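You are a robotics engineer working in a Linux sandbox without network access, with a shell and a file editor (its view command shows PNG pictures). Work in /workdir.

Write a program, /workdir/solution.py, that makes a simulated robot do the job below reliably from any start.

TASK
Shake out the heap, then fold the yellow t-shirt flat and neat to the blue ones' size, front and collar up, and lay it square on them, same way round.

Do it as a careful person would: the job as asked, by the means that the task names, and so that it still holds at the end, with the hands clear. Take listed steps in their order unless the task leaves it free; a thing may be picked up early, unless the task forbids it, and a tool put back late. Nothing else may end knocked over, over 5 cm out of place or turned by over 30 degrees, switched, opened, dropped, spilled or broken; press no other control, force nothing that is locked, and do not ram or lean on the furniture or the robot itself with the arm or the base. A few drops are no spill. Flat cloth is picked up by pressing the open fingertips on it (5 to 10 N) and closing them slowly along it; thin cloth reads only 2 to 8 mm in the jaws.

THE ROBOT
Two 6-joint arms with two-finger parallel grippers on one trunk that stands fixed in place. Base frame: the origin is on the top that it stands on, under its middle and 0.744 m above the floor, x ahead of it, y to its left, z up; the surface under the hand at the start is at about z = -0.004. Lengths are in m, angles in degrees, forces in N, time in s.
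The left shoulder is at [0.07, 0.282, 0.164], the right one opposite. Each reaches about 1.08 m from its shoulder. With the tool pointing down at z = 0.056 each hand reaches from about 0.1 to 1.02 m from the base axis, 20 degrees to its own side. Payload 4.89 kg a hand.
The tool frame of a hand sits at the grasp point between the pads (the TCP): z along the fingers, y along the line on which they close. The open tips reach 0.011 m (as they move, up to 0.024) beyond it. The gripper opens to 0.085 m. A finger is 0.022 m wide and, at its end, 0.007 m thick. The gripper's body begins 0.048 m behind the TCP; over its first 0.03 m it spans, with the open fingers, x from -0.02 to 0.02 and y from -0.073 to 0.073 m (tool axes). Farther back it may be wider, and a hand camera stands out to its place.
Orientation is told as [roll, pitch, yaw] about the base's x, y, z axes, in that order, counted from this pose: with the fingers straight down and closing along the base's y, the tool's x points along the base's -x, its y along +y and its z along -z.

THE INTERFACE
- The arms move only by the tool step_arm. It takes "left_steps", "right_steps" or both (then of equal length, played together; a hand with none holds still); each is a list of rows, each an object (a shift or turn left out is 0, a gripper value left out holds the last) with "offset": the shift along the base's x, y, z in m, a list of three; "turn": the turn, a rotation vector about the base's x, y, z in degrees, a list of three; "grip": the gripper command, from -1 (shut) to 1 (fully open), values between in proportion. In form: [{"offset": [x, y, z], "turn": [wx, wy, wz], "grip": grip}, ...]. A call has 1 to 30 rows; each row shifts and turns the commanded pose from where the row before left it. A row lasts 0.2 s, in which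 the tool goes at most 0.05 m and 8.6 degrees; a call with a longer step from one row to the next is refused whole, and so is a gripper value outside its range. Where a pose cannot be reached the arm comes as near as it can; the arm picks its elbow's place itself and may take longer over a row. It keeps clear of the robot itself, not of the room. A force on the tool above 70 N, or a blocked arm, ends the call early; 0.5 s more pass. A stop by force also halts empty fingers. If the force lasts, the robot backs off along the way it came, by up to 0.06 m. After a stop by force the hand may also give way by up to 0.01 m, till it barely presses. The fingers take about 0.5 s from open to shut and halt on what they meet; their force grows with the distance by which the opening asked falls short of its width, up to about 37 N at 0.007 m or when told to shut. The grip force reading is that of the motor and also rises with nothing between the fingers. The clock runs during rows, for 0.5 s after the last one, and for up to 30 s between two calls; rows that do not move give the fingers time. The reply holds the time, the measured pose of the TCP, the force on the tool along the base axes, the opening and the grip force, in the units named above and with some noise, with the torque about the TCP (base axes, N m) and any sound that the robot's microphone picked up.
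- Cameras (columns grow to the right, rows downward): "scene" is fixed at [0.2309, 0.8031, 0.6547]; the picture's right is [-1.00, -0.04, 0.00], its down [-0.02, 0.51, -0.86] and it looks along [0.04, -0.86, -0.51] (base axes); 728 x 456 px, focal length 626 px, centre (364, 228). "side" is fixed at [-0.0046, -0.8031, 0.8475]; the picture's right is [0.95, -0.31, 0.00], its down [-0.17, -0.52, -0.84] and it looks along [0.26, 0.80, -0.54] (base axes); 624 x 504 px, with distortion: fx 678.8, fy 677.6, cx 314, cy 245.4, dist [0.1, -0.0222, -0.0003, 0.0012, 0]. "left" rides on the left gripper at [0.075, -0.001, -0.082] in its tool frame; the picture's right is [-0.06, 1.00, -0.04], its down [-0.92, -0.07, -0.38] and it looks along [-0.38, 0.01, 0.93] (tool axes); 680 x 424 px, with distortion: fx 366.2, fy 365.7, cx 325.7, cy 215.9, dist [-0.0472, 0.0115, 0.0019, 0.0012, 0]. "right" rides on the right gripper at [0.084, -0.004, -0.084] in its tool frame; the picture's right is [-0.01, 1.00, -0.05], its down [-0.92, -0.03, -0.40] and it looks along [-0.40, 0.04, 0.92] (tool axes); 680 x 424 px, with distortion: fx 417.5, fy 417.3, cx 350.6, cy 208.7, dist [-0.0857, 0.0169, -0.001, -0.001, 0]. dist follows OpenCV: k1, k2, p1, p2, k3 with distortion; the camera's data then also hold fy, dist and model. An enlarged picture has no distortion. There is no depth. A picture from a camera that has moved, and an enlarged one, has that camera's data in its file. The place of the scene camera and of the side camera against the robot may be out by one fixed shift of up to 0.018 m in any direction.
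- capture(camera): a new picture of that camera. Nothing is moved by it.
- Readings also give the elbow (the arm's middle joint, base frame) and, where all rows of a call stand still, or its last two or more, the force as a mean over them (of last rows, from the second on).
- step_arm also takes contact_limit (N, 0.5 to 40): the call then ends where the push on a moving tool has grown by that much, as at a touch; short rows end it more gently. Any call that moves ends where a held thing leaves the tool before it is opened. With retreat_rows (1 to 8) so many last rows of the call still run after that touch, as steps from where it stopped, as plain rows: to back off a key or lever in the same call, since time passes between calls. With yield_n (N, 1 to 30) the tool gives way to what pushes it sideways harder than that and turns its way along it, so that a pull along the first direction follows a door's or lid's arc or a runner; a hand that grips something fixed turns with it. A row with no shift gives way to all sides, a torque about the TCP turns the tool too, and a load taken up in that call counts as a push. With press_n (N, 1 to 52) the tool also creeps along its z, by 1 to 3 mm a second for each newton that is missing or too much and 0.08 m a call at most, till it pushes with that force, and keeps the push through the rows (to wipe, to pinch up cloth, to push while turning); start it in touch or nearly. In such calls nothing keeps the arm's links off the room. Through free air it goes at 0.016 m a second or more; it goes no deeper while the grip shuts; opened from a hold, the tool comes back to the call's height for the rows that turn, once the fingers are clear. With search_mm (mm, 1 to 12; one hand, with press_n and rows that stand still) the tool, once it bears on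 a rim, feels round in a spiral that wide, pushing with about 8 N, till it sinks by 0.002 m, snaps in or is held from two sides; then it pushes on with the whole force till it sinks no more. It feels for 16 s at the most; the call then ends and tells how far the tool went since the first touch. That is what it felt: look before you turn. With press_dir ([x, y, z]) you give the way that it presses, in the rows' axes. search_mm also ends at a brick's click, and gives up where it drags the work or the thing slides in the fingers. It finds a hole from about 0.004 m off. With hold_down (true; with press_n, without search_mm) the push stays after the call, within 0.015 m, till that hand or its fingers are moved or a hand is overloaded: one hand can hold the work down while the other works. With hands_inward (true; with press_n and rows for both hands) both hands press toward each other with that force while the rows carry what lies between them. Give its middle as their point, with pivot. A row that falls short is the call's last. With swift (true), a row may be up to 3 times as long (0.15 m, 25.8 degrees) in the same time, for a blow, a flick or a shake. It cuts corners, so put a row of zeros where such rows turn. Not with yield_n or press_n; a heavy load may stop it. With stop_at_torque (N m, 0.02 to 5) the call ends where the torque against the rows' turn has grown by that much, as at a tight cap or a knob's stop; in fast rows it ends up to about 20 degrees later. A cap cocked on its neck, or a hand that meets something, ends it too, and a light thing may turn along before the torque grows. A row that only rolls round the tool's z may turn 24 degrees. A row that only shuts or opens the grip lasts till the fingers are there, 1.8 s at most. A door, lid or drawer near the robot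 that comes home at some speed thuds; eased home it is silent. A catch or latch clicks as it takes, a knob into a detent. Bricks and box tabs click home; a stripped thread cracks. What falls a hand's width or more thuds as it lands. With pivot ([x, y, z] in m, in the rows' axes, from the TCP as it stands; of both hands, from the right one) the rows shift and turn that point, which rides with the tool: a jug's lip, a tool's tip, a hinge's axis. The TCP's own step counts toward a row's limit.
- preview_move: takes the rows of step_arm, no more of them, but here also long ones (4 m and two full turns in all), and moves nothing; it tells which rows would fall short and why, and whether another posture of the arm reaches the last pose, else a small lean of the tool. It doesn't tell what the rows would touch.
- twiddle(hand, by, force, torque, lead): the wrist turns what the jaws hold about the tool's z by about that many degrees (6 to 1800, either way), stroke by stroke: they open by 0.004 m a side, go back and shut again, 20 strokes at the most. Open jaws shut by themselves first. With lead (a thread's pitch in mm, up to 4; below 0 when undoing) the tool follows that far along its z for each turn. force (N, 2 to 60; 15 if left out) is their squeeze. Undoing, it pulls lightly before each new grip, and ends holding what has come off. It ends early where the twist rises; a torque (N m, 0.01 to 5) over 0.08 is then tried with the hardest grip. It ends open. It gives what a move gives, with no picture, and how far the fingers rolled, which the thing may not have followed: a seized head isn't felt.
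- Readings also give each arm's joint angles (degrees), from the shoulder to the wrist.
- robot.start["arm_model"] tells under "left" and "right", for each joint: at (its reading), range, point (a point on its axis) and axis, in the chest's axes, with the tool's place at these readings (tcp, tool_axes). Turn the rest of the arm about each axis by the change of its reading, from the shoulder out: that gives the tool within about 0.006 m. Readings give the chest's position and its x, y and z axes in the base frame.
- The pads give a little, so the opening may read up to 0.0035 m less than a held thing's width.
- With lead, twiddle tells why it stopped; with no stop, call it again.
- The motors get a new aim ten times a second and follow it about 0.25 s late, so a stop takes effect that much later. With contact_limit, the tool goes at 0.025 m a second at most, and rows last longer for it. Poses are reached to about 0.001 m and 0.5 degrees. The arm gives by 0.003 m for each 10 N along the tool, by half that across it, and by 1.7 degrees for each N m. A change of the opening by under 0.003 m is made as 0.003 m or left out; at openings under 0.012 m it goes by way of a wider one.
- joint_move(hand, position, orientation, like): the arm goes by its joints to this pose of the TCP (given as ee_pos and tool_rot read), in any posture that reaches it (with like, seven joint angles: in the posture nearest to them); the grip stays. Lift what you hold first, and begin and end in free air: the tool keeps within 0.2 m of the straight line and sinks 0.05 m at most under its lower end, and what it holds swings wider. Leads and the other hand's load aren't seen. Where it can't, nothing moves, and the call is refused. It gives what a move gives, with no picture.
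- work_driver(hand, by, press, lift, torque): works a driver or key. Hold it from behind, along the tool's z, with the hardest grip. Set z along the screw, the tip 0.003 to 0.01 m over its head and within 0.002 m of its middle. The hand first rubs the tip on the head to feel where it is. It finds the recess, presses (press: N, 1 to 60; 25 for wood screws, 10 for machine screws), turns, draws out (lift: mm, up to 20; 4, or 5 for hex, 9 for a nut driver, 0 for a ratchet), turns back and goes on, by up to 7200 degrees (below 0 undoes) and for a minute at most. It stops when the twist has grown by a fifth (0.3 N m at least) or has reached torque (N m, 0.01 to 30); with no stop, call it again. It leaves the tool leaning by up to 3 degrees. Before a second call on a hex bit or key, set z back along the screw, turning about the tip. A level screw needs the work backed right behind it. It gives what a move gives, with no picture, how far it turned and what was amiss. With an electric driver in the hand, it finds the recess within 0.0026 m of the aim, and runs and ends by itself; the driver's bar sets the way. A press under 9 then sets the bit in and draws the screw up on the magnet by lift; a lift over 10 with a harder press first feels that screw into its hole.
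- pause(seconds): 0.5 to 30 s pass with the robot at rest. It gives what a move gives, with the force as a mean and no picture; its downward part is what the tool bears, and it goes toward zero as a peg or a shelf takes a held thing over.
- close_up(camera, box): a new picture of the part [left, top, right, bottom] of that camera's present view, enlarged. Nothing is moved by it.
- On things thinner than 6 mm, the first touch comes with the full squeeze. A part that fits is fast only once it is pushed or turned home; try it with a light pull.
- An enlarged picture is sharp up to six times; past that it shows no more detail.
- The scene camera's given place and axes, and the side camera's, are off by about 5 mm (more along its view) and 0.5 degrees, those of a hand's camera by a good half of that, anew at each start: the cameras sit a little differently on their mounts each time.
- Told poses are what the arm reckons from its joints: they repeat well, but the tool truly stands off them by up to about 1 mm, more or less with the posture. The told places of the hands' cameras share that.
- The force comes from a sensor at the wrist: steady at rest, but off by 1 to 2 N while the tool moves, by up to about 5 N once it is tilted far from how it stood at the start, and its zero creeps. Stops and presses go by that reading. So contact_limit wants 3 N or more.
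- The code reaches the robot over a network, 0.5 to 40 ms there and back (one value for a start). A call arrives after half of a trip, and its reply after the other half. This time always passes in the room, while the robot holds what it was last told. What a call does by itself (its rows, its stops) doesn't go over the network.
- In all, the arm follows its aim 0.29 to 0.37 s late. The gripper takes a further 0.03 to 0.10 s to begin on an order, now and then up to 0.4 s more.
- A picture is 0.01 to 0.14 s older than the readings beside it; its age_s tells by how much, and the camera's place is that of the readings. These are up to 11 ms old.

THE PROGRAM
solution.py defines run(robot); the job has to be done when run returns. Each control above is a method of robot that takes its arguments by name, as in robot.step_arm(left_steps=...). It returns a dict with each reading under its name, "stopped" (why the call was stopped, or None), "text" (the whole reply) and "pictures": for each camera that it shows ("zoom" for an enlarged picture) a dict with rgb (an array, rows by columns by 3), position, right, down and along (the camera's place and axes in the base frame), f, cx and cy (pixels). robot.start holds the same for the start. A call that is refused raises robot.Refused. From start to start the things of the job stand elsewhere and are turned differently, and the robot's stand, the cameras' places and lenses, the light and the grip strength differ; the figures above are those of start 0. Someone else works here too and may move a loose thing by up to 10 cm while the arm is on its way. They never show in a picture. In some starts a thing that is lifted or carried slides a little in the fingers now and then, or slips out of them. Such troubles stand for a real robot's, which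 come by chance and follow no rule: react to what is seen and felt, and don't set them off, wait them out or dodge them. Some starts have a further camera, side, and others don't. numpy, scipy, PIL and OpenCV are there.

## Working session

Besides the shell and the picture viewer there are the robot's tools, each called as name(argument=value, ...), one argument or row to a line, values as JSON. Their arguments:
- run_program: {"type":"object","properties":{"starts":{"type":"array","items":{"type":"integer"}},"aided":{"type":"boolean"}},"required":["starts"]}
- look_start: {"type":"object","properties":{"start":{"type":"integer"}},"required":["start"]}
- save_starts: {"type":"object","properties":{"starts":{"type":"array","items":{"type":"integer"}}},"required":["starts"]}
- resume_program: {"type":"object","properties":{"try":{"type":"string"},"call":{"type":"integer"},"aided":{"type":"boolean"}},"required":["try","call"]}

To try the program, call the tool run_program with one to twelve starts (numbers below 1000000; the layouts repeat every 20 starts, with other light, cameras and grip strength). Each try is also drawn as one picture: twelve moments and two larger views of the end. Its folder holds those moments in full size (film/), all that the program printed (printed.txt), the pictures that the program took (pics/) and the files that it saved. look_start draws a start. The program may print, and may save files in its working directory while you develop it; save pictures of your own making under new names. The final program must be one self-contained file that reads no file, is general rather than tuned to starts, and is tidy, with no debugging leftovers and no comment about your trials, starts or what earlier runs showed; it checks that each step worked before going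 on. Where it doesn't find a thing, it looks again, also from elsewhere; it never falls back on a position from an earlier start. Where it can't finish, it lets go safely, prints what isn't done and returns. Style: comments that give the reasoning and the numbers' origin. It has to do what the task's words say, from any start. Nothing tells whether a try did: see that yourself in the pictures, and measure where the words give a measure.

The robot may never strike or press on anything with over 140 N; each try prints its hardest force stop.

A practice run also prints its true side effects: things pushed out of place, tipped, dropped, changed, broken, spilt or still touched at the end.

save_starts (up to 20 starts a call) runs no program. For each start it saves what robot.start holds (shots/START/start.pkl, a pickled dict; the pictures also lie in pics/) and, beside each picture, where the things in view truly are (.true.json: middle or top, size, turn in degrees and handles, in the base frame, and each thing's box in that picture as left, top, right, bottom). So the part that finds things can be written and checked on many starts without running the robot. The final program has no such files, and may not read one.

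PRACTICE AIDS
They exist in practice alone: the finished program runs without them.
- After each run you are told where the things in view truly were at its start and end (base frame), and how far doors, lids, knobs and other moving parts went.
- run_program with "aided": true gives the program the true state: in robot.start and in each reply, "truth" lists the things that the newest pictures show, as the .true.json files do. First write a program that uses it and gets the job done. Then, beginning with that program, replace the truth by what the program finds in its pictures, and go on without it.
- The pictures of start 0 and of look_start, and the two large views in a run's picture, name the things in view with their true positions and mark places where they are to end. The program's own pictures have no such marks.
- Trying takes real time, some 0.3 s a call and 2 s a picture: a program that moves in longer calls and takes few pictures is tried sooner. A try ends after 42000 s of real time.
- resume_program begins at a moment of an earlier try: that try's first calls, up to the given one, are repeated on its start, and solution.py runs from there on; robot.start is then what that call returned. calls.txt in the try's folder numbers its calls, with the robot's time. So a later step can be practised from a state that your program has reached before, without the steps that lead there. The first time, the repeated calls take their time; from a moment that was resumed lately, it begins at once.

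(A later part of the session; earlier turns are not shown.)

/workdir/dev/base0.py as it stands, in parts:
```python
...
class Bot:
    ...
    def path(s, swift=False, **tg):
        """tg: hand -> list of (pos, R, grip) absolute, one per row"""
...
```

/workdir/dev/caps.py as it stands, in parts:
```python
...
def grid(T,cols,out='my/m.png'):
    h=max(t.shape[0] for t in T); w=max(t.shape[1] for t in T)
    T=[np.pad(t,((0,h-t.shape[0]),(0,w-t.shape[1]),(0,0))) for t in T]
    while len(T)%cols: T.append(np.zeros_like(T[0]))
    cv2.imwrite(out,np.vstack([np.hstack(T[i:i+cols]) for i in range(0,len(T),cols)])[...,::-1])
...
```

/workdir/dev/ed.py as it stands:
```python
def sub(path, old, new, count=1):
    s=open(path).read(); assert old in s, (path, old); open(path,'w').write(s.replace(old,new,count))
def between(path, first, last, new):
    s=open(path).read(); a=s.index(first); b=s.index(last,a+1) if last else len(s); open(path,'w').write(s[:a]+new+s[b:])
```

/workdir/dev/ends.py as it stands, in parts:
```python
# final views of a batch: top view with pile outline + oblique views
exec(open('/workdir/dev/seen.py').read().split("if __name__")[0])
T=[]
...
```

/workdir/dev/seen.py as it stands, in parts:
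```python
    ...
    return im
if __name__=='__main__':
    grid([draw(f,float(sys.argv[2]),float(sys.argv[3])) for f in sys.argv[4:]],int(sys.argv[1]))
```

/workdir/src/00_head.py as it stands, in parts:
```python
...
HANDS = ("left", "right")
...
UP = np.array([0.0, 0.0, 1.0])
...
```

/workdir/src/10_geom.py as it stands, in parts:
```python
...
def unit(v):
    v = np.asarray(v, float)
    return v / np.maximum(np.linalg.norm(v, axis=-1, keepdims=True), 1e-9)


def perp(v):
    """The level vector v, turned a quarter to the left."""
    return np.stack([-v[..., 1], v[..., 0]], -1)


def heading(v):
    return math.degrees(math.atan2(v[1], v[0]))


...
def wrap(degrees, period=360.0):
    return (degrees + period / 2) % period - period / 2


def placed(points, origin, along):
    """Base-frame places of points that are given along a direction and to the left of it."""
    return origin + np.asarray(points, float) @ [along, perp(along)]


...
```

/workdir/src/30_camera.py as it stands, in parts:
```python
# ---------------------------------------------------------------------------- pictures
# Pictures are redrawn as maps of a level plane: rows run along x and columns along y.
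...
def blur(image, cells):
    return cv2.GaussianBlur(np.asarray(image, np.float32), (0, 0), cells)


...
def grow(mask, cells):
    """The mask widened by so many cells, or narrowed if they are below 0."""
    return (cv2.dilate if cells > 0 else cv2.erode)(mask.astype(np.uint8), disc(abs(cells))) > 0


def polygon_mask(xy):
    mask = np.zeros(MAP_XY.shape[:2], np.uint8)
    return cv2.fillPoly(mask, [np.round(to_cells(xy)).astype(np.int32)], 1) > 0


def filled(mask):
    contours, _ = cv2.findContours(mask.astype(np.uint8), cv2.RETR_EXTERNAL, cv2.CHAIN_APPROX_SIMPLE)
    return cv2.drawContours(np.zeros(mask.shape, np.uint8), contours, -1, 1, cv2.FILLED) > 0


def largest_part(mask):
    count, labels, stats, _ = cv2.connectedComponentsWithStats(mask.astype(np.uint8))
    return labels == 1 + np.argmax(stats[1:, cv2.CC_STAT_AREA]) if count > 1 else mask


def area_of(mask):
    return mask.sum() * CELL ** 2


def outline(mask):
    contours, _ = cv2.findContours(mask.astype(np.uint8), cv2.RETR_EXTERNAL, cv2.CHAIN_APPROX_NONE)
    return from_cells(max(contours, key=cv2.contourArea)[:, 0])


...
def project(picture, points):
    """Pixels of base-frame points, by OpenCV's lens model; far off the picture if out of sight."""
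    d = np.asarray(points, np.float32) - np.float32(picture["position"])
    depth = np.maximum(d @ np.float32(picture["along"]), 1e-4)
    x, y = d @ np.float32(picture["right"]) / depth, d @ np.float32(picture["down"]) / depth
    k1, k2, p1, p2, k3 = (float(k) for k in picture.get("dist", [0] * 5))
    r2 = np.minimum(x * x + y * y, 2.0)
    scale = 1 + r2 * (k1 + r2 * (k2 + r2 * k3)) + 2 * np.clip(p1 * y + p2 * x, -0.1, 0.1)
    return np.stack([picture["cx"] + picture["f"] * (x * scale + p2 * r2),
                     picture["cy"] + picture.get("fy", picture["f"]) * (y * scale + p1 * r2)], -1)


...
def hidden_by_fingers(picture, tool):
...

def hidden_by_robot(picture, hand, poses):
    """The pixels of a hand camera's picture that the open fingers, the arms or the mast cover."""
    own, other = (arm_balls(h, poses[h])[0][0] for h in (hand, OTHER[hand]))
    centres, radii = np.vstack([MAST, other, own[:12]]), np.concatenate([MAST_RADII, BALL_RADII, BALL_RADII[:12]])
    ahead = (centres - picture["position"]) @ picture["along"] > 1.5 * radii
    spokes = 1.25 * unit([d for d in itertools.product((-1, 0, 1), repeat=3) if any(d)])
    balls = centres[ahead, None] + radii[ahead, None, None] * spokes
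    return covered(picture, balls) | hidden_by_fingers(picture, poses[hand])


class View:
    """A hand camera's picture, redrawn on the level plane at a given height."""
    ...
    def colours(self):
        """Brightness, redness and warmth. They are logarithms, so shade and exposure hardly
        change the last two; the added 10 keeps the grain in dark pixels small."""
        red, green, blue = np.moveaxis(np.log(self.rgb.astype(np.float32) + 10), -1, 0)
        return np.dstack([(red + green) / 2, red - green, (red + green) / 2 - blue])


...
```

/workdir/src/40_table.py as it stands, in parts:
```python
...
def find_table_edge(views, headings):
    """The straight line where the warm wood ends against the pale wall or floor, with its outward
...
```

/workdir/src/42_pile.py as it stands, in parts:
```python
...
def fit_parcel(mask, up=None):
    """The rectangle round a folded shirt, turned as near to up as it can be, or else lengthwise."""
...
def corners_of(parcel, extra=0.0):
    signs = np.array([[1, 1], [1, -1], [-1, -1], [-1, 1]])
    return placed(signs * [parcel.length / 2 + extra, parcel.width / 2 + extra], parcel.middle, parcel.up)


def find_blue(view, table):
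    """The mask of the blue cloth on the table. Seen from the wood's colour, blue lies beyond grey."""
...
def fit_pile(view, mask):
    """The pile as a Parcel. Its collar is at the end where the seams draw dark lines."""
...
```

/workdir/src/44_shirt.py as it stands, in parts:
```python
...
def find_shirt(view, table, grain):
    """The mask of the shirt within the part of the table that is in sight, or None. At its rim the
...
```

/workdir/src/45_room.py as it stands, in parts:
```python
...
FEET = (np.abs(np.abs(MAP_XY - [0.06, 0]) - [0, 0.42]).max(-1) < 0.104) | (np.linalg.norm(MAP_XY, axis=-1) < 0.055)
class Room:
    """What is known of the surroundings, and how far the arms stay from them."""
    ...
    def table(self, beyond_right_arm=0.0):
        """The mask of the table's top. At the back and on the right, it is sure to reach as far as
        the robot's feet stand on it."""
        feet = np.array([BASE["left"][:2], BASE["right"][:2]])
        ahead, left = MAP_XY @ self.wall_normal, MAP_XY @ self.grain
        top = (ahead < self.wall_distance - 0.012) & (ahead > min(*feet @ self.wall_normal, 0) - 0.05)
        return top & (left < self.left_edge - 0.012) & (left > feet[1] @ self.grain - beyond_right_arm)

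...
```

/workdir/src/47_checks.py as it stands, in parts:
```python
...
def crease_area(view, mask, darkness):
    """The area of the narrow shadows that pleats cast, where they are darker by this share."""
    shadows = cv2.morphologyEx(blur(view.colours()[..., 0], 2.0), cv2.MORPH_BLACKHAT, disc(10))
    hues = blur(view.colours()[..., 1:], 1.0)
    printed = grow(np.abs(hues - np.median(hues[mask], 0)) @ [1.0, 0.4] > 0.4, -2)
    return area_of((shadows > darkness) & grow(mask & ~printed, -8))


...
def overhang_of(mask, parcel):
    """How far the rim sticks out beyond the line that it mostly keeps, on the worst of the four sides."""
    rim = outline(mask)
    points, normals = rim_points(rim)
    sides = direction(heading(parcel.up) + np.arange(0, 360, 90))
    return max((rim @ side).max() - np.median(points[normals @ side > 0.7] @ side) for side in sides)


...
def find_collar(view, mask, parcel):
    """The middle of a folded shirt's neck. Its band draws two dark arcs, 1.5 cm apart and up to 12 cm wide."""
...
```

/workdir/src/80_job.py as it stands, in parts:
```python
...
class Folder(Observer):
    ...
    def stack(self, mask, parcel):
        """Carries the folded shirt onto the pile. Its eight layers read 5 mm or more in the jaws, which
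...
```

```bash
cd /workdir && cat > dev/judge.py <<'E'
# measures the end of runs of the final build from the pictures that they took
exec(open('/workdir/dev/seen.py').read().split("if __name__")[0])
import json, os
def pic(f):
    p=json.load(open(f)); p={k:(np.array(v) if isinstance(v,list) else v) for k,v in p.items()}; p['rgb']=cv2.imread(f[:-4]+'png')[...,::-1].copy(); return p
def view_of(f,start,z):
    p=pic(f); hand='left' if 'left' in f else 'right'; s=start['pictures'][hand]
    R=np.array([p[k] for k in ('right','down','along')]).T@np.array([s[k] for k in ('right','down','along')])
    pos=p['position']+R@(np.array(start[hand+'_ee_pos'])-s['position']); w=R@UP; lean=unit(w[:2])*math.degrees(math.acos(min(1,w[2])))
    yaw=(Rotation.from_rotvec([lean[1],-lean[0],0],degrees=True)*Rotation.from_matrix(R)).as_rotvec(degrees=True)[2]
    tool=np.array([*pos,yaw,*lean]); globals()['hidden_by_robot']=lambda p,h,poses:hidden_by_fingers(p,tool)
    return View(p,hand,{hand:tool},z)
T=[]
for run in sys.argv[1:]:
    no=run.split('start')[-1]; start=pickle.load(open(f'shots/{no}/start.pkl','rb'))
    B=sorted({json.dumps(t['centre']):t for f in glob.glob(f'shots/{no}/pics/*.true.json') for t in json.load(open(f))['things'] if 'blue' in t['name']}.values(),key=lambda t:-t['top_z'])
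    tz=B[0]['top_z']-0.04 if B else -0.004
    F=sorted(f for f in glob.glob(f'{run}/pics/*.json') if ('left' in f or 'right' in f) and 'true' not in f and '000_' not in f)
    v0=[view_of(f'shots/{no}/pics/000_{h}.json',start,0.0) for h in HANDS]+[view_of(F[0],start,0.0)]
    n_,d_,_=find_table_edge(v0,np.arange(-50,50,0.5)); room=Room(n_,d_)
    for f in F[-2::-1]:
        vb=view_of(f,start,tz+0.04); mb=filled(largest_part(find_blue(vb,room.table(0.3)&vb.seen&~FEET)))
        if area_of(mb)>0.03 and area_of(find_blue(vb,room.table(0.3)&vb.seen&~FEET))>0.025: break
    P=fit_pile(vb,mb); v=view_of(F[-1],start,tz+0.06); table=room.table(0.25)&v.seen
    table&=~grow(grow(FEET,6)&(blur(v.colours()[...,2],1.0)<0.3),3); m=find_shirt(v,table&~grow(find_blue(v,table),3),room.grain)
    n=400; R=0.15; g=(np.arange(n)+0.5)/n*2*R-R; xy=placed(np.stack(np.meshgrid(-g,-g,indexing='ij'),-1),P.middle,P.up)
    im=cv2.remap(v.picture['rgb'],project(v.picture,np.dstack([xy,np.full((n,n),tz+0.06)])).astype(np.float32),None,cv2.INTER_CUBIC)
    A=np.array([P.up,perp(P.up)]).T; rel=lambda x:(np.asarray(x)[...,:2]-P.middle)@A
    px=lambda p: np.round((R-rel(p))/(2*R)*n)[...,::-1].astype(np.int32)
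    cv2.polylines(im,[px(corners_of(P))],True,(0,0,255))
    for q in px(outline(m))[::2]: cv2.circle(im,tuple(map(int,q)),0,(255,0,0),-1)
    for q in (px(B[0]['corners']) if B else []): cv2.circle(im,tuple(map(int,q)),3,(0,255,255),-1)
    p=fit_parcel(m,P.up); neck=find_collar(v,m,p); cv2.circle(im,tuple(map(int,px(neck))),3,(255,0,255),-1)
    mm=lambda x:np.round(1000*np.array(x)).astype(int)
    print(no,'mid',mm(rel(p.middle)),'turn',round(wrap(heading(p.up)-heading(P.up)),1),'dsize',mm([p.length-P.length,p.width-P.width]),'corner',mm(np.abs((corners_of(p)-corners_of(P))@A).max()),'fill',round(area_of(m)/p.length/p.width,2),'stick',mm(overhang_of(m,p)),'beyond pile',mm((np.abs(rel(outline(m)))-[P.length/2,P.width/2]).max()),'collar',mm([(neck-p.middle)@perp(p.up),rel(neck)[1]]),'crease',round(1e4*crease_area(v,m,0.25),1))
    cv2.putText(im,no,(3,16),0,0.6,(255,255,255),1); T.append(im)
grid(T,4)
E
python dev/judge.py runs/045_*
```

```text
260 mid [ 2 -5] turn -2.5 dsize [5 0] corner 10 fill 0.95 stick 9 beyond pile 11 collar [ -4 -13] crease 0.0
261 mid [3 3] turn 3.0 dsize [ 4 11] corner 15 fill 0.96 stick 5 beyond pile 16 collar [ 2 11] crease 3.9
262 mid [ 1 -2] turn -1.0 dsize [3 6] corner 7 fill 0.95 stick 7 beyond pile 7 collar [-4 -8] crease 1.3
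263 mid [2 0] turn 0.0 dsize [ 0 13] corner 7 fill 0.96 stick 13 beyond pile 9 collar [0 0] crease 0.5
264 mid [-11  -5] turn -0.5 dsize [4 5] corner 14 fill 0.95 stick 6 beyond pile 15 collar [ -6 -12] crease 3.5
265 mid [6 1] turn -2.5 dsize [  6 -12] corner 12 fill 0.97 stick 8 beyond pile 17 collar [-14 -18] crease 0.0
266 mid [5 4] turn 1.0 dsize [15 16] corner 14 fill 0.95 stick 13 beyond pile 21 collar [-12  -6] crease 0.4
267 mid [-5 -2] turn -3.5 dsize [-2  4] corner 12 fill 0.96 stick 10 beyond pile 9 collar [ 0 -8] crease 0.9
268 mid [ 6 -1] turn -2.0 dsize [5 6] corner 11 fill 0.93 stick 11 beyond pile 11 collar [-16 -20] crease 0.0
269 mid [ 1 -2] turn 0.5 dsize [-1 10] corner 8 fill 0.94 stick 10 beyond pile 11 collar [8 7] crease 0.6
270 mid [ -1 -14] turn -2.0 dsize [11  0] corner 17 fill 0.96 stick 8 beyond pile 17 collar [ -4 -21] crease 0.0
271 mid [74  9] turn -0.5 dsize [136  13] corner 143 fill 0.83 stick 42 beyond pile 152 collar [-10  -2] crease 6.1
```

View /workdir/my/m.png

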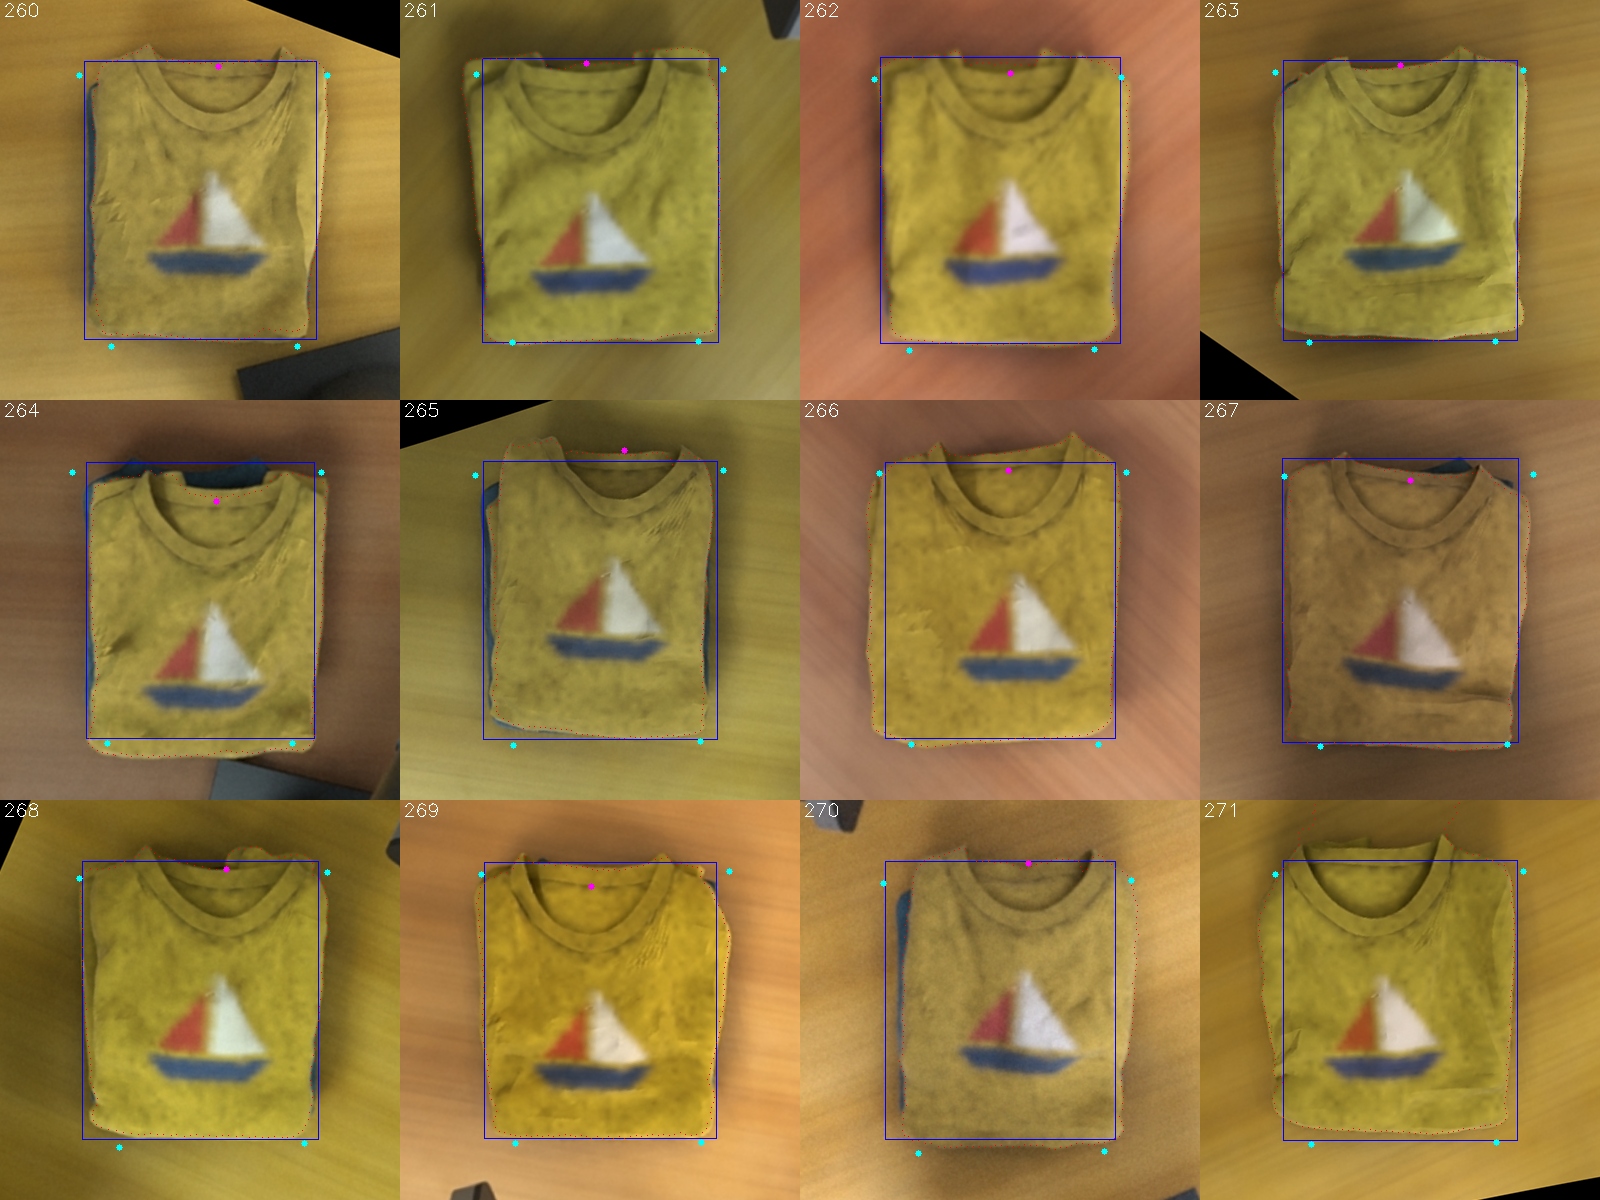

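```bash
cd /workdir && python - <<'E'
import sys; sys.path.insert(0,'dev')
from ed import *
sub('dev/judge.py',"    n=400; R=0.15;","    if area_of(m)>0.046:\n        print(no,'outline ran out; wall',np.round(n_,2),round(d_,3)); cv2.imwrite('my/leak.png',np.hstack([v.picture['rgb'][...,::-1],cv2.polylines(v.picture['rgb'][...,::-1].copy(),[np.int32(project(v.picture,np.c_[outline(m),np.full(len(outline(m)),tz+0.06)]))],True,(0,0,255))]))\n        m=find_shirt(v,table&~grow(find_blue(v,table),3)&polygon_mask(corners_of(P,0.055)),room.grain)\n    n=400; R=0.15;")
E
python dev/judge.py runs/045_start271
```

```text
271 outline ran out; wall [0.99 0.16] 0.731
271 mid [11 10] turn -1.0 dsize [ 8 14] corner 19 fill 0.93 stick 10 beyond pile 19 collar [12 21] crease 5.5
```

View /workdir/my/leak.png

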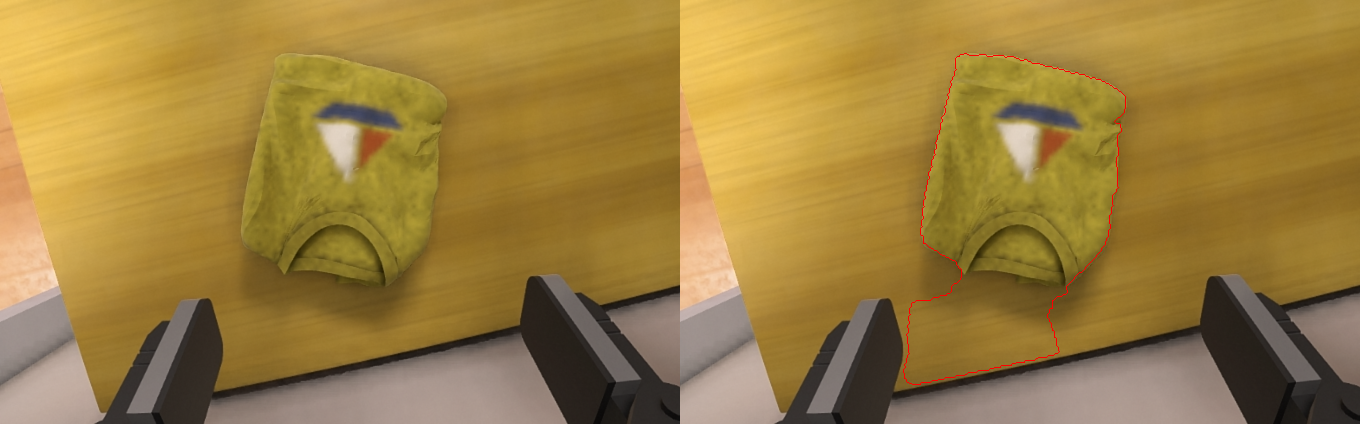

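run_program(
  starts=[272,273,274,275,276,277,278,279,281,284,288,283],
)

```text
start 272: the program ran to its end; ended at 361 s after 166 calls; force stops 0; side effects: none; picture: runs/047_start272/film.png
truly, at the start (base frame, m): yellow t-shirt middle [0.223, -0.007, 0.026], its own corners (two of the hem, then the upper outer ends) [[0.191, -0.019, 0.004], [0.217, -0.026, -0.003], [0.283, -0.092, -0.003], [0.194, 0.092, -0.002]], the middle of its top edge [0.266, 0.011, -0.002], 21% lying open; folded blue t-shirt middle [0.441, -0.254, 0.026]; folded blue t-shirt middle [0.437, -0.246, 0.006]
truly, at the end (base frame, m): yellow t-shirt middle [0.436, -0.25, 0.051], its own corners (two of the hem, then the upper outer ends) [[0.541, -0.253, 0.047], [0.521, -0.324, 0.044], [0.473, -0.208, 0.045], [0.454, -0.301, 0.053]], the middle of its top edge [0.539, -0.296, 0.053], 25% lying open; folded blue t-shirt middle [0.441, -0.254, 0.025]; folded blue t-shirt middle [0.437, -0.246, 0.005]

start 273: the program ran to its end; ended at 220 s after 102 calls; force stops 0; side effects: none; picture: runs/047_start273/film.png
truly, at the start (base frame, m): yellow t-shirt middle [0.271, 0.159, 0.025], its own corners (two of the hem, then the upper outer ends) [[0.239, 0.148, 0.003], [0.265, 0.141, -0.004], [0.33, 0.073, -0.004], [0.243, 0.259, -0.004]], the middle of its top edge [0.314, 0.177, -0.004], 22% lying open; folded blue t-shirt middle [0.326, -0.265, 0.025]; folded blue t-shirt middle [0.322, -0.258, 0.005]
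truly, at the end (base frame, m): yellow t-shirt middle [0.317, -0.264, 0.047], its own corners (two of the hem, then the upper outer ends) [[0.428, -0.267, 0.042], [0.414, -0.357, 0.045], [0.351, -0.214, 0.043], [0.352, -0.255, 0.049]], the middle of its top edge [0.413, -0.304, 0.043], 26% lying open; folded blue t-shirt middle [0.326, -0.265, 0.024]; folded blue t-shirt middle [0.322, -0.258, 0.004]

start 274: the program ran to its end; ended at 321 s after 142 calls; force stops 0; side effects: none; picture: runs/047_start274/film.png
truly, at the start (base frame, m): yellow t-shirt middle [0.197, 0.119, 0.024], its own corners (two of the hem, then the upper outer ends) [[0.165, 0.107, 0.002], [0.191, 0.101, -0.005], [0.256, 0.034, -0.006], [0.168, 0.219, -0.005]], the middle of its top edge [0.24, 0.137, -0.005], 22% lying open; folded blue t-shirt middle [0.326, -0.213, 0.023]; folded blue t-shirt middle [0.332, -0.207, 0.003]
truly, at the end (base frame, m): yellow t-shirt middle [0.333, -0.207, 0.045], its own corners (two of the hem, then the upper outer ends) [[0.374, -0.32, 0.04], [0.31, -0.318, 0.042], [0.334, -0.215, 0.052], [0.316, -0.208, 0.04]], the middle of its top edge [0.34, -0.311, 0.043], 26% lying open; folded blue t-shirt middle [0.326, -0.213, 0.022]; folded blue t-shirt middle [0.332, -0.207, 0.003]

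start 275: the program ran to its end; ended at 316 s after 150 calls; force stops 0; side effects: none; picture: runs/047_start275/film.png
truly, at the start (base frame, m): yellow t-shirt middle [0.26, 0.025, 0.029], its own corners (two of the hem, then the upper outer ends) [[0.229, 0.013, 0.007], [0.254, 0.007, 0.0], [0.32, -0.061, 0.0], [0.232, 0.125, 0.0]], the middle of its top edge [0.304, 0.042, 0.0], 21% lying open; folded blue t-shirt middle [0.438, -0.263, 0.029]; folded blue t-shirt middle [0.43, -0.265, 0.008]
truly, at the end (base frame, m): yellow t-shirt middle [0.429, -0.272, 0.05], its own corners (two of the hem, then the upper outer ends) [[0.451, -0.168, 0.05], [0.514, -0.2, 0.047], [0.409, -0.237, 0.051], [0.411, -0.249, 0.055]], the middle of its top edge [0.486, -0.181, 0.046], 26% lying open; folded blue t-shirt middle [0.438, -0.263, 0.028]; folded blue t-shirt middle [0.43, -0.265, 0.008]

start 276: the program ran to its end; ended at 255 s after 105 calls; force stops 0; side effects: none; picture: runs/047_start276/film.png
truly, at the start (base frame, m): yellow t-shirt middle [0.156, 0.129, 0.025], its own corners (two of the hem, then the upper outer ends) [[0.123, 0.134, 0.003], [0.142, 0.116, -0.004], [0.164, 0.025, -0.004], [0.182, 0.229, -0.003]], the middle of its top edge [0.202, 0.122, -0.003], 22% lying open
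truly, at the end (base frame, m): yellow t-shirt middle [0.205, -0.209, 0.046], its own corners (two of the hem, then the upper outer ends) [[0.244, -0.303, 0.044], [0.164, -0.323, 0.038], [0.2, -0.204, 0.053], [0.192, -0.25, 0.049]], the middle of its top edge [0.188, -0.316, 0.043], 26% lying open; folded blue t-shirt middle [0.203, -0.209, 0.024]; folded blue t-shirt middle [0.21, -0.204, 0.004]

start 277: the program ran to its end; ended at 475 s after 226 calls; force stops 0; side effects: none; picture: runs/047_start277/film.png
truly, at the start (base frame, m): yellow t-shirt middle [0.258, -0.002, 0.028], its own corners (two of the hem, then the upper outer ends) [[0.225, -0.006, 0.006], [0.248, -0.018, -0.001], [0.296, -0.099, -0.001], [0.254, 0.102, -0.001]], the middle of its top edge [0.305, 0.005, -0.001], 21% lying open; folded blue t-shirt middle [0.322, -0.343, 0.027]; folded blue t-shirt middle [0.318, -0.335, 0.007]
truly, at the end (base frame, m): yellow t-shirt middle [0.316, -0.337, 0.049], its own corners (two of the hem, then the upper outer ends) [[0.429, -0.347, 0.045], [0.373, -0.406, 0.045], [0.355, -0.314, 0.053], [0.333, -0.403, 0.049]], the middle of its top edge [0.423, -0.376, 0.04], 26% lying open; folded blue t-shirt middle [0.322, -0.343, 0.026]; folded blue t-shirt middle [0.318, -0.336, 0.007]
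Trying again: the shirt's edges are off those of the pile
Trying again: the shirt's edges are off those of the pile

start 278: the program ran to its end; ended at 240 s after 101 calls; force stops 0; side effects: none; picture: runs/047_start278/film.png
truly, at the start (base frame, m): yellow t-shirt middle [0.141, 0.123, 0.026], its own corners (two of the hem, then the upper outer ends) [[0.107, 0.122, 0.004], [0.129, 0.107, -0.003], [0.168, 0.022, -0.003], [0.147, 0.226, -0.003]], the middle of its top edge [0.188, 0.125, -0.003], 21% lying open; folded blue t-shirt middle [0.311, -0.188, 0.026]; folded blue t-shirt middle [0.305, -0.182, 0.005]
truly, at the end (base frame, m): yellow t-shirt middle [0.297, -0.19, 0.049], its own corners (two of the hem, then the upper outer ends) [[0.403, -0.159, 0.046], [0.394, -0.226, 0.043], [0.325, -0.137, 0.044], [0.321, -0.252, 0.058]], the middle of its top edge [0.406, -0.2, 0.046], 25% lying open; folded blue t-shirt middle [0.31, -0.189, 0.024]; folded blue t-shirt middle [0.305, -0.183, 0.005]

start 279: the program ran to its end; ended at 247 s after 103 calls; force stops 0; side effects: none; picture: runs/047_start279/film.png
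truly, at the start (base frame, m): yellow t-shirt middle [0.203, 0.072, 0.021], its own corners (two of the hem, then the upper outer ends) [[0.175, 0.054, -0.001], [0.201, 0.053, -0.008], [0.279, 0.0, -0.008], [0.156, 0.164, -0.008]], the middle of its top edge [0.243, 0.098, -0.008], 21% lying open
truly, at the end (base frame, m): yellow t-shirt middle [0.226, -0.187, 0.043], its own corners (two of the hem, then the upper outer ends) [[0.348, -0.188, 0.035], [0.318, -0.235, 0.047], [0.27, -0.176, 0.042], [0.229, -0.25, 0.045]], the middle of its top edge [0.329, -0.216, 0.045], 24% lying open; folded blue t-shirt middle [0.238, -0.193, 0.02]; folded blue t-shirt middle [0.234, -0.185, 0.0]

start 281: the program ran to its end; ended at 571 s after 269 calls; force stops 0; side effects: none; picture: runs/047_start281/film.png
truly, at the start (base frame, m): yellow t-shirt middle [0.038, 0.154, 0.025], its own corners (two of the hem, then the upper outer ends) [[0.013, 0.132, 0.003], [0.039, 0.135, -0.004], [0.125, 0.096, -0.005], [-0.024, 0.237, -0.004]], the middle of its top edge [0.073, 0.186, -0.004], 22% lying open; folded blue t-shirt middle [0.368, -0.078, 0.024]; folded blue t-shirt middle [0.366, -0.07, 0.004]
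truly, at the end (base frame, m): yellow t-shirt middle [0.358, -0.074, 0.048], its own corners (two of the hem, then the upper outer ends) [[0.474, -0.111, 0.041], [0.439, -0.163, 0.042], [0.322, -0.073, 0.062], [0.344, -0.105, 0.042]], the middle of its top edge [0.445, -0.131, 0.054], 24% lying open; folded blue t-shirt middle [0.368, -0.078, 0.023]; folded blue t-shirt middle [0.366, -0.07, 0.004]
Trying again: the folded shirt measures 0.214 by 0.207 m, not 0.210 by 0.176 m
Trying again: the folded shirt measures 0.222 by 0.203 m, not 0.210 by 0.176 m

start 284: the program ran to its end; ended at 1426 s after 666 calls; force stops 0; side effects: none; picture: runs/047_start284/film.png
truly, at the start (base frame, m): yellow t-shirt middle [0.178, -0.03, 0.023], its own corners (two of the hem, then the upper outer ends) [[0.146, -0.041, 0.001], [0.172, -0.048, -0.006], [0.236, -0.117, -0.007], [0.152, 0.07, -0.006]], the middle of its top edge [0.222, -0.013, -0.006], 21% lying open; folded blue t-shirt middle [0.289, -0.276, 0.022]; folded blue t-shirt middle [0.282, -0.272, 0.002]
truly, at the end (base frame, m): yellow t-shirt middle [0.275, -0.279, 0.043], its own corners (two of the hem, then the upper outer ends) [[0.38, -0.208, 0.044], [0.389, -0.303, 0.04], [0.313, -0.215, 0.044], [0.299, -0.357, 0.041]], the middle of its top edge [0.374, -0.263, 0.045], 24% lying open; folded blue t-shirt middle [0.289, -0.277, 0.019]; folded blue t-shirt middle [0.282, -0.272, 0.001]
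Trying again: the folded shirt measures 0.220 by 0.195 m, not 0.210 by 0.176 m
Trying again: the shirt's edges are off those of the pile
Trying again: the folded shirt measures 0.214 by 0.204 m, not 0.209 by 0.175 m
Trying again: the folded shirt measures 0.215 by 0.205 m, not 0.209 by 0.175 m
Trying again: the collar isn't in the middle
Trying again: the collar isn't in the middle
Trying again: the folded shirt measures 0.213 by 0.201 m, not 0.208 by 0.175 m
Trying again: the folded shirt measures 0.209 by 0.198 m, not 0.208 by 0.175 m

start 288: the program ran to its end; ended at 254 s after 110 calls; force stops 0; side effects: none; picture: runs/047_start288/film.png
truly, at the start (base frame, m): yellow t-shirt middle [0.153, -0.19, 0.023], its own corners (two of the hem, then the upper outer ends) [[0.136, -0.219, 0.0], [0.16, -0.208, -0.007], [0.254, -0.219, -0.007], [0.069, -0.131, -0.006]], the middle of its top edge [0.176, -0.149, -0.006], 22% lying open; folded blue t-shirt middle [0.439, -0.317, 0.022]; folded blue t-shirt middle [0.431, -0.319, 0.002]
truly, at the end (base frame, m): yellow t-shirt middle [0.429, -0.326, 0.045], its own corners (two of the hem, then the upper outer ends) [[0.463, -0.217, 0.044], [0.512, -0.259, 0.049], [0.378, -0.278, 0.041], [0.452, -0.329, 0.043]], the middle of its top edge [0.496, -0.235, 0.05], 25% lying open; folded blue t-shirt middle [0.44, -0.317, 0.021]; folded blue t-shirt middle [0.431, -0.319, 0.002]

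start 283: the program ran to its end; ended at 287 s after 123 calls; force stops 0; side effects: none; picture: runs/047_start283/film.png
truly, at the start (base frame, m): yellow t-shirt middle [0.151, -0.04, 0.024], its own corners (two of the hem, then the upper outer ends) [[0.118, -0.049, 0.002], [0.143, -0.058, -0.005], [0.201, -0.131, -0.005], [0.133, 0.062, -0.004]], the middle of its top edge [0.196, -0.027, -0.004], 21% lying open; folded blue t-shirt middle [0.411, -0.348, 0.024]; folded blue t-shirt middle [0.404, -0.343, 0.004]
truly, at the end (base frame, m): yellow t-shirt middle [0.402, -0.348, 0.049], its own corners (two of the hem, then the upper outer ends) [[0.493, -0.335, 0.043], [0.483, -0.385, 0.04], [0.437, -0.301, 0.051], [0.423, -0.415, 0.052]], the middle of its top edge [0.512, -0.346, 0.036], 24% lying open; folded blue t-shirt middle [0.41, -0.348, 0.023]; folded blue t-shirt middle [0.404, -0.343, 0.003]
```

save_starts(
  starts=[272,273,274,275,276,277,278,279,281,284,288,283],
)

```text
shots/272: start.pkl, pics/000_scene.true.json, pics/000_right.true.json, pics/000_left.true.json, pics/000_side.true.json
shots/273: start.pkl, pics/000_scene.true.json, pics/000_right.true.json, pics/000_left.true.json, pics/000_side.true.json
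shots/274: start.pkl, pics/000_scene.true.json, pics/000_right.true.json, pics/000_left.true.json, pics/000_side.true.json
shots/275: start.pkl, pics/000_scene.true.json, pics/000_right.true.json, pics/000_left.true.json, pics/000_side.true.json
shots/276: start.pkl, pics/000_scene.true.json, pics/000_right.true.json, pics/000_left.true.json, pics/000_side.true.json
shots/277: start.pkl, pics/000_scene.true.json, pics/000_right.true.json, pics/000_left.true.json, pics/000_side.true.json
shots/278: start.pkl, pics/000_scene.true.json, pics/000_right.true.json, pics/000_left.true.json, pics/000_side.true.json
shots/279: start.pkl, pics/000_scene.true.json, pics/000_right.true.json, pics/000_left.true.json, pics/000_side.true.json
shots/281: start.pkl, pics/000_scene.true.json, pics/000_right.true.json, pics/000_left.true.json, pics/000_side.true.json
shots/284: start.pkl, pics/000_scene.true.json, pics/000_right.true.json, pics/000_left.true.json, pics/000_side.true.json
shots/288: start.pkl, pics/000_scene.true.json, pics/000_right.true.json, pics/000_left.true.json, pics/000_side.true.json
shots/283: start.pkl, pics/000_scene.true.json, pics/000_right.true.json, pics/000_left.true.json, pics/000_side.true.json
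```

```bash
cd /workdir && python dev/judge.py runs/047_*
```

```text
272 mid [6 2] turn 1.5 dsize [7 7] corner 12 fill 0.95 stick 8 beyond pile 16 collar [-4  0] crease 1.4
273 mid [ 7 -7] turn 2.5 dsize [10 14] corner 18 fill 0.95 stick 11 beyond pile 18 collar [ -8 -11] crease 0.0
274 mid [4 7] turn 1.0 dsize [6 5] corner 11 fill 0.95 stick 10 beyond pile 13 collar [0 9] crease 0.1
275 mid [ 1 -3] turn 2.0 dsize [0 4] corner 9 fill 0.96 stick 6 beyond pile 7 collar [0 0] crease 0.0
276 mid [ 0 -3] turn 0.0 dsize [ 2 15] corner 10 fill 0.95 stick 7 beyond pile 12 collar [ -8 -11] crease 5.1
277 mid [5 4] turn 0.0 dsize [4 6] corner 7 fill 0.96 stick 7 beyond pile 11 collar [2 6] crease 0.7
278 mid [-3 -3] turn -0.5 dsize [8 5] corner 7 fill 0.94 stick 11 beyond pile 7 collar [-4 -7] crease 0.6
279 mid [-12  -3] turn 3.5 dsize [6 2] corner 20 fill 0.94 stick 7 beyond pile 15 collar [0 3] crease 3.0
281 mid [ 1 -2] turn 1.5 dsize [-1  2] corner 5 fill 0.94 stick 11 beyond pile 6 collar [2 2] crease 4.8
283 mid [13  2] turn -2.0 dsize [ 7 -7] corner 19 fill 0.96 stick 11 beyond pile 20 collar [2 0] crease 0.0
284 mid [-6 -3] turn -0.5 dsize [ 5 12] corner 10 fill 0.9 stick 13 beyond pile 12 collar [ -8 -12] crease 0.8
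288 mid [4 2] turn 0.5 dsize [ 5 -4] corner 7 fill 0.96 stick 11 beyond pile 13 collar [-8 -5] crease 0.4
```

View /workdir/my/m.png

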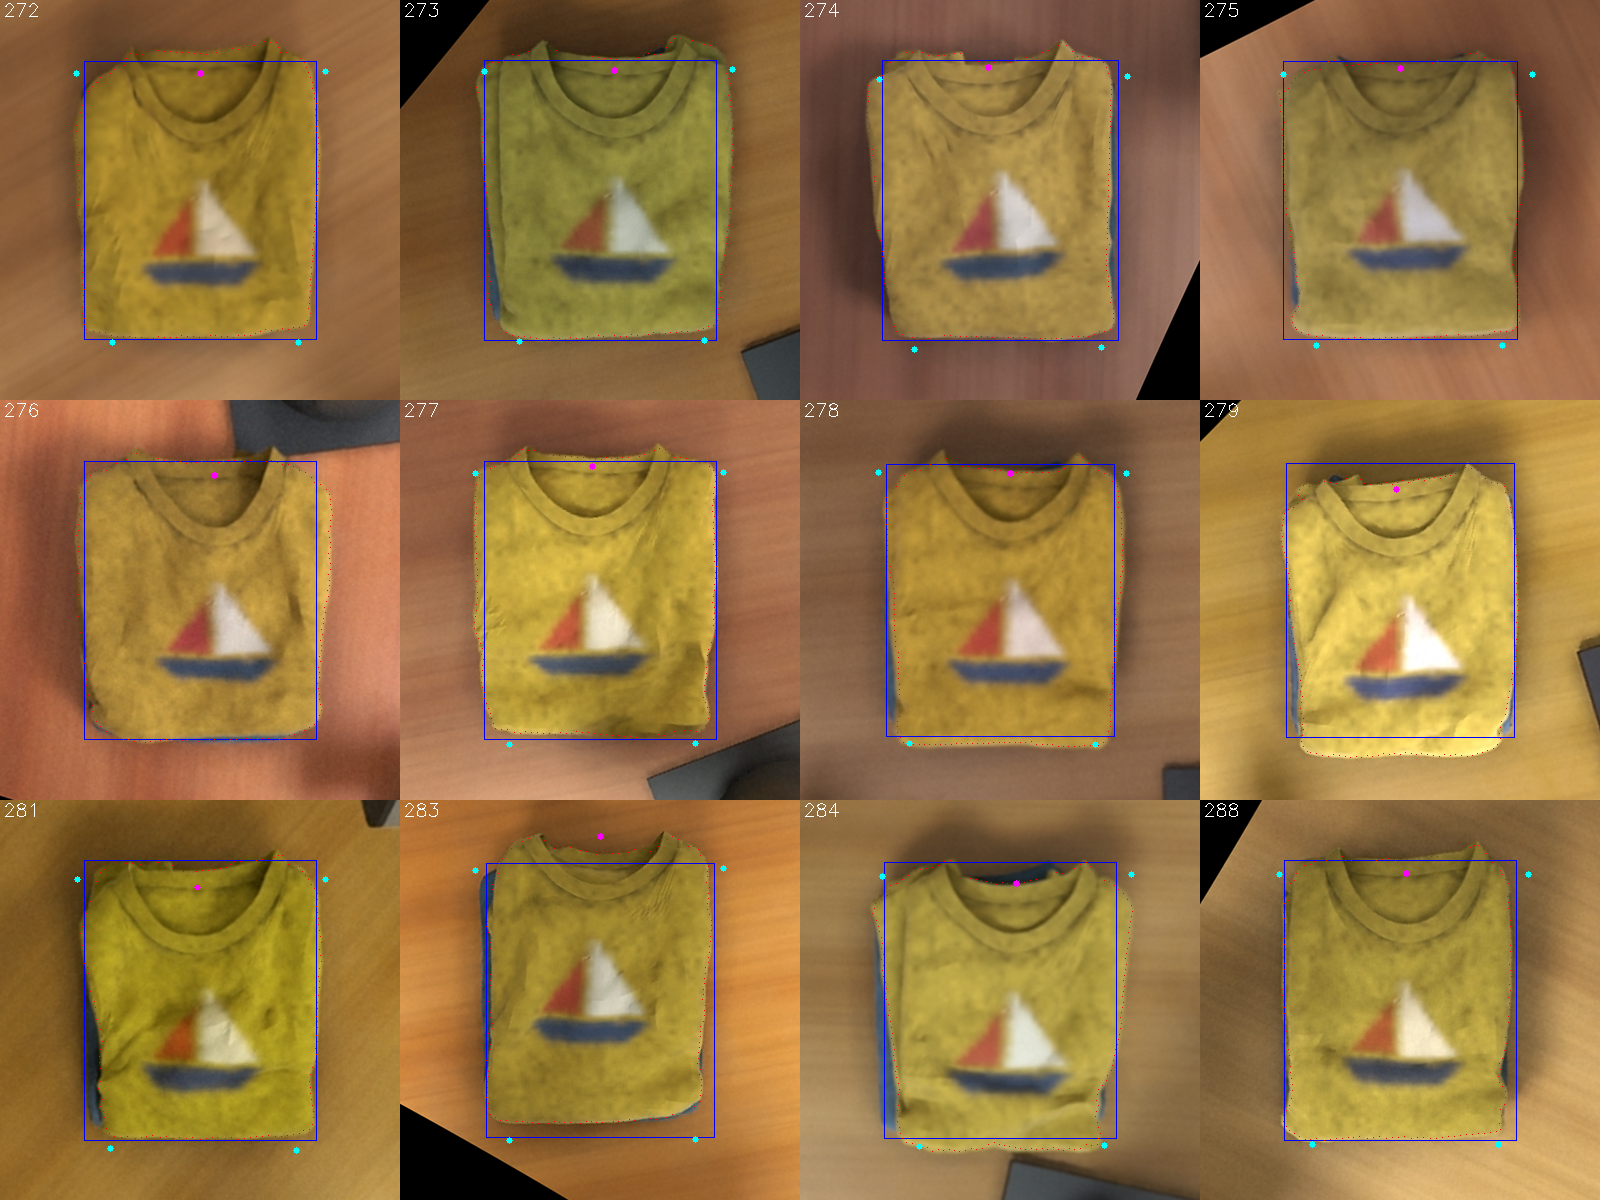

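```bash
cd /workdir && md5sum solution.py runs/045_start260/solution.py runs/047_start283/solution.py && grep -c "Not done" runs/04[57]_*/printed.txt | grep -v ":0"; grep -nE "open\(|pickle|import os|imread|truth" solution.py; python - <<'E'
import glob,cv2,numpy as np
T=[]
for r in sorted(glob.glob('runs/04[57]_*')):
    im=cv2.resize(cv2.imread(sorted(glob.glob(r+'/film/*.png'))[-1]),(480,300),interpolation=cv2.INTER_AREA); cv2.putText(im,r[-3:],(4,20),0,0.7,(255,255,255),2); T.append(im)
cv2.imwrite('my/ends24.png',np.vstack([np.hstack(T[i:i+4]) for i in range(0,24,4)]))
E
```

```text
646dd68dd4b65fb3b86820065f26bf60  solution.py
646dd68dd4b65fb3b86820065f26bf60  runs/045_start260/solution.py
646dd68dd4b65fb3b86820065f26bf60  runs/047_start283/solution.py
```

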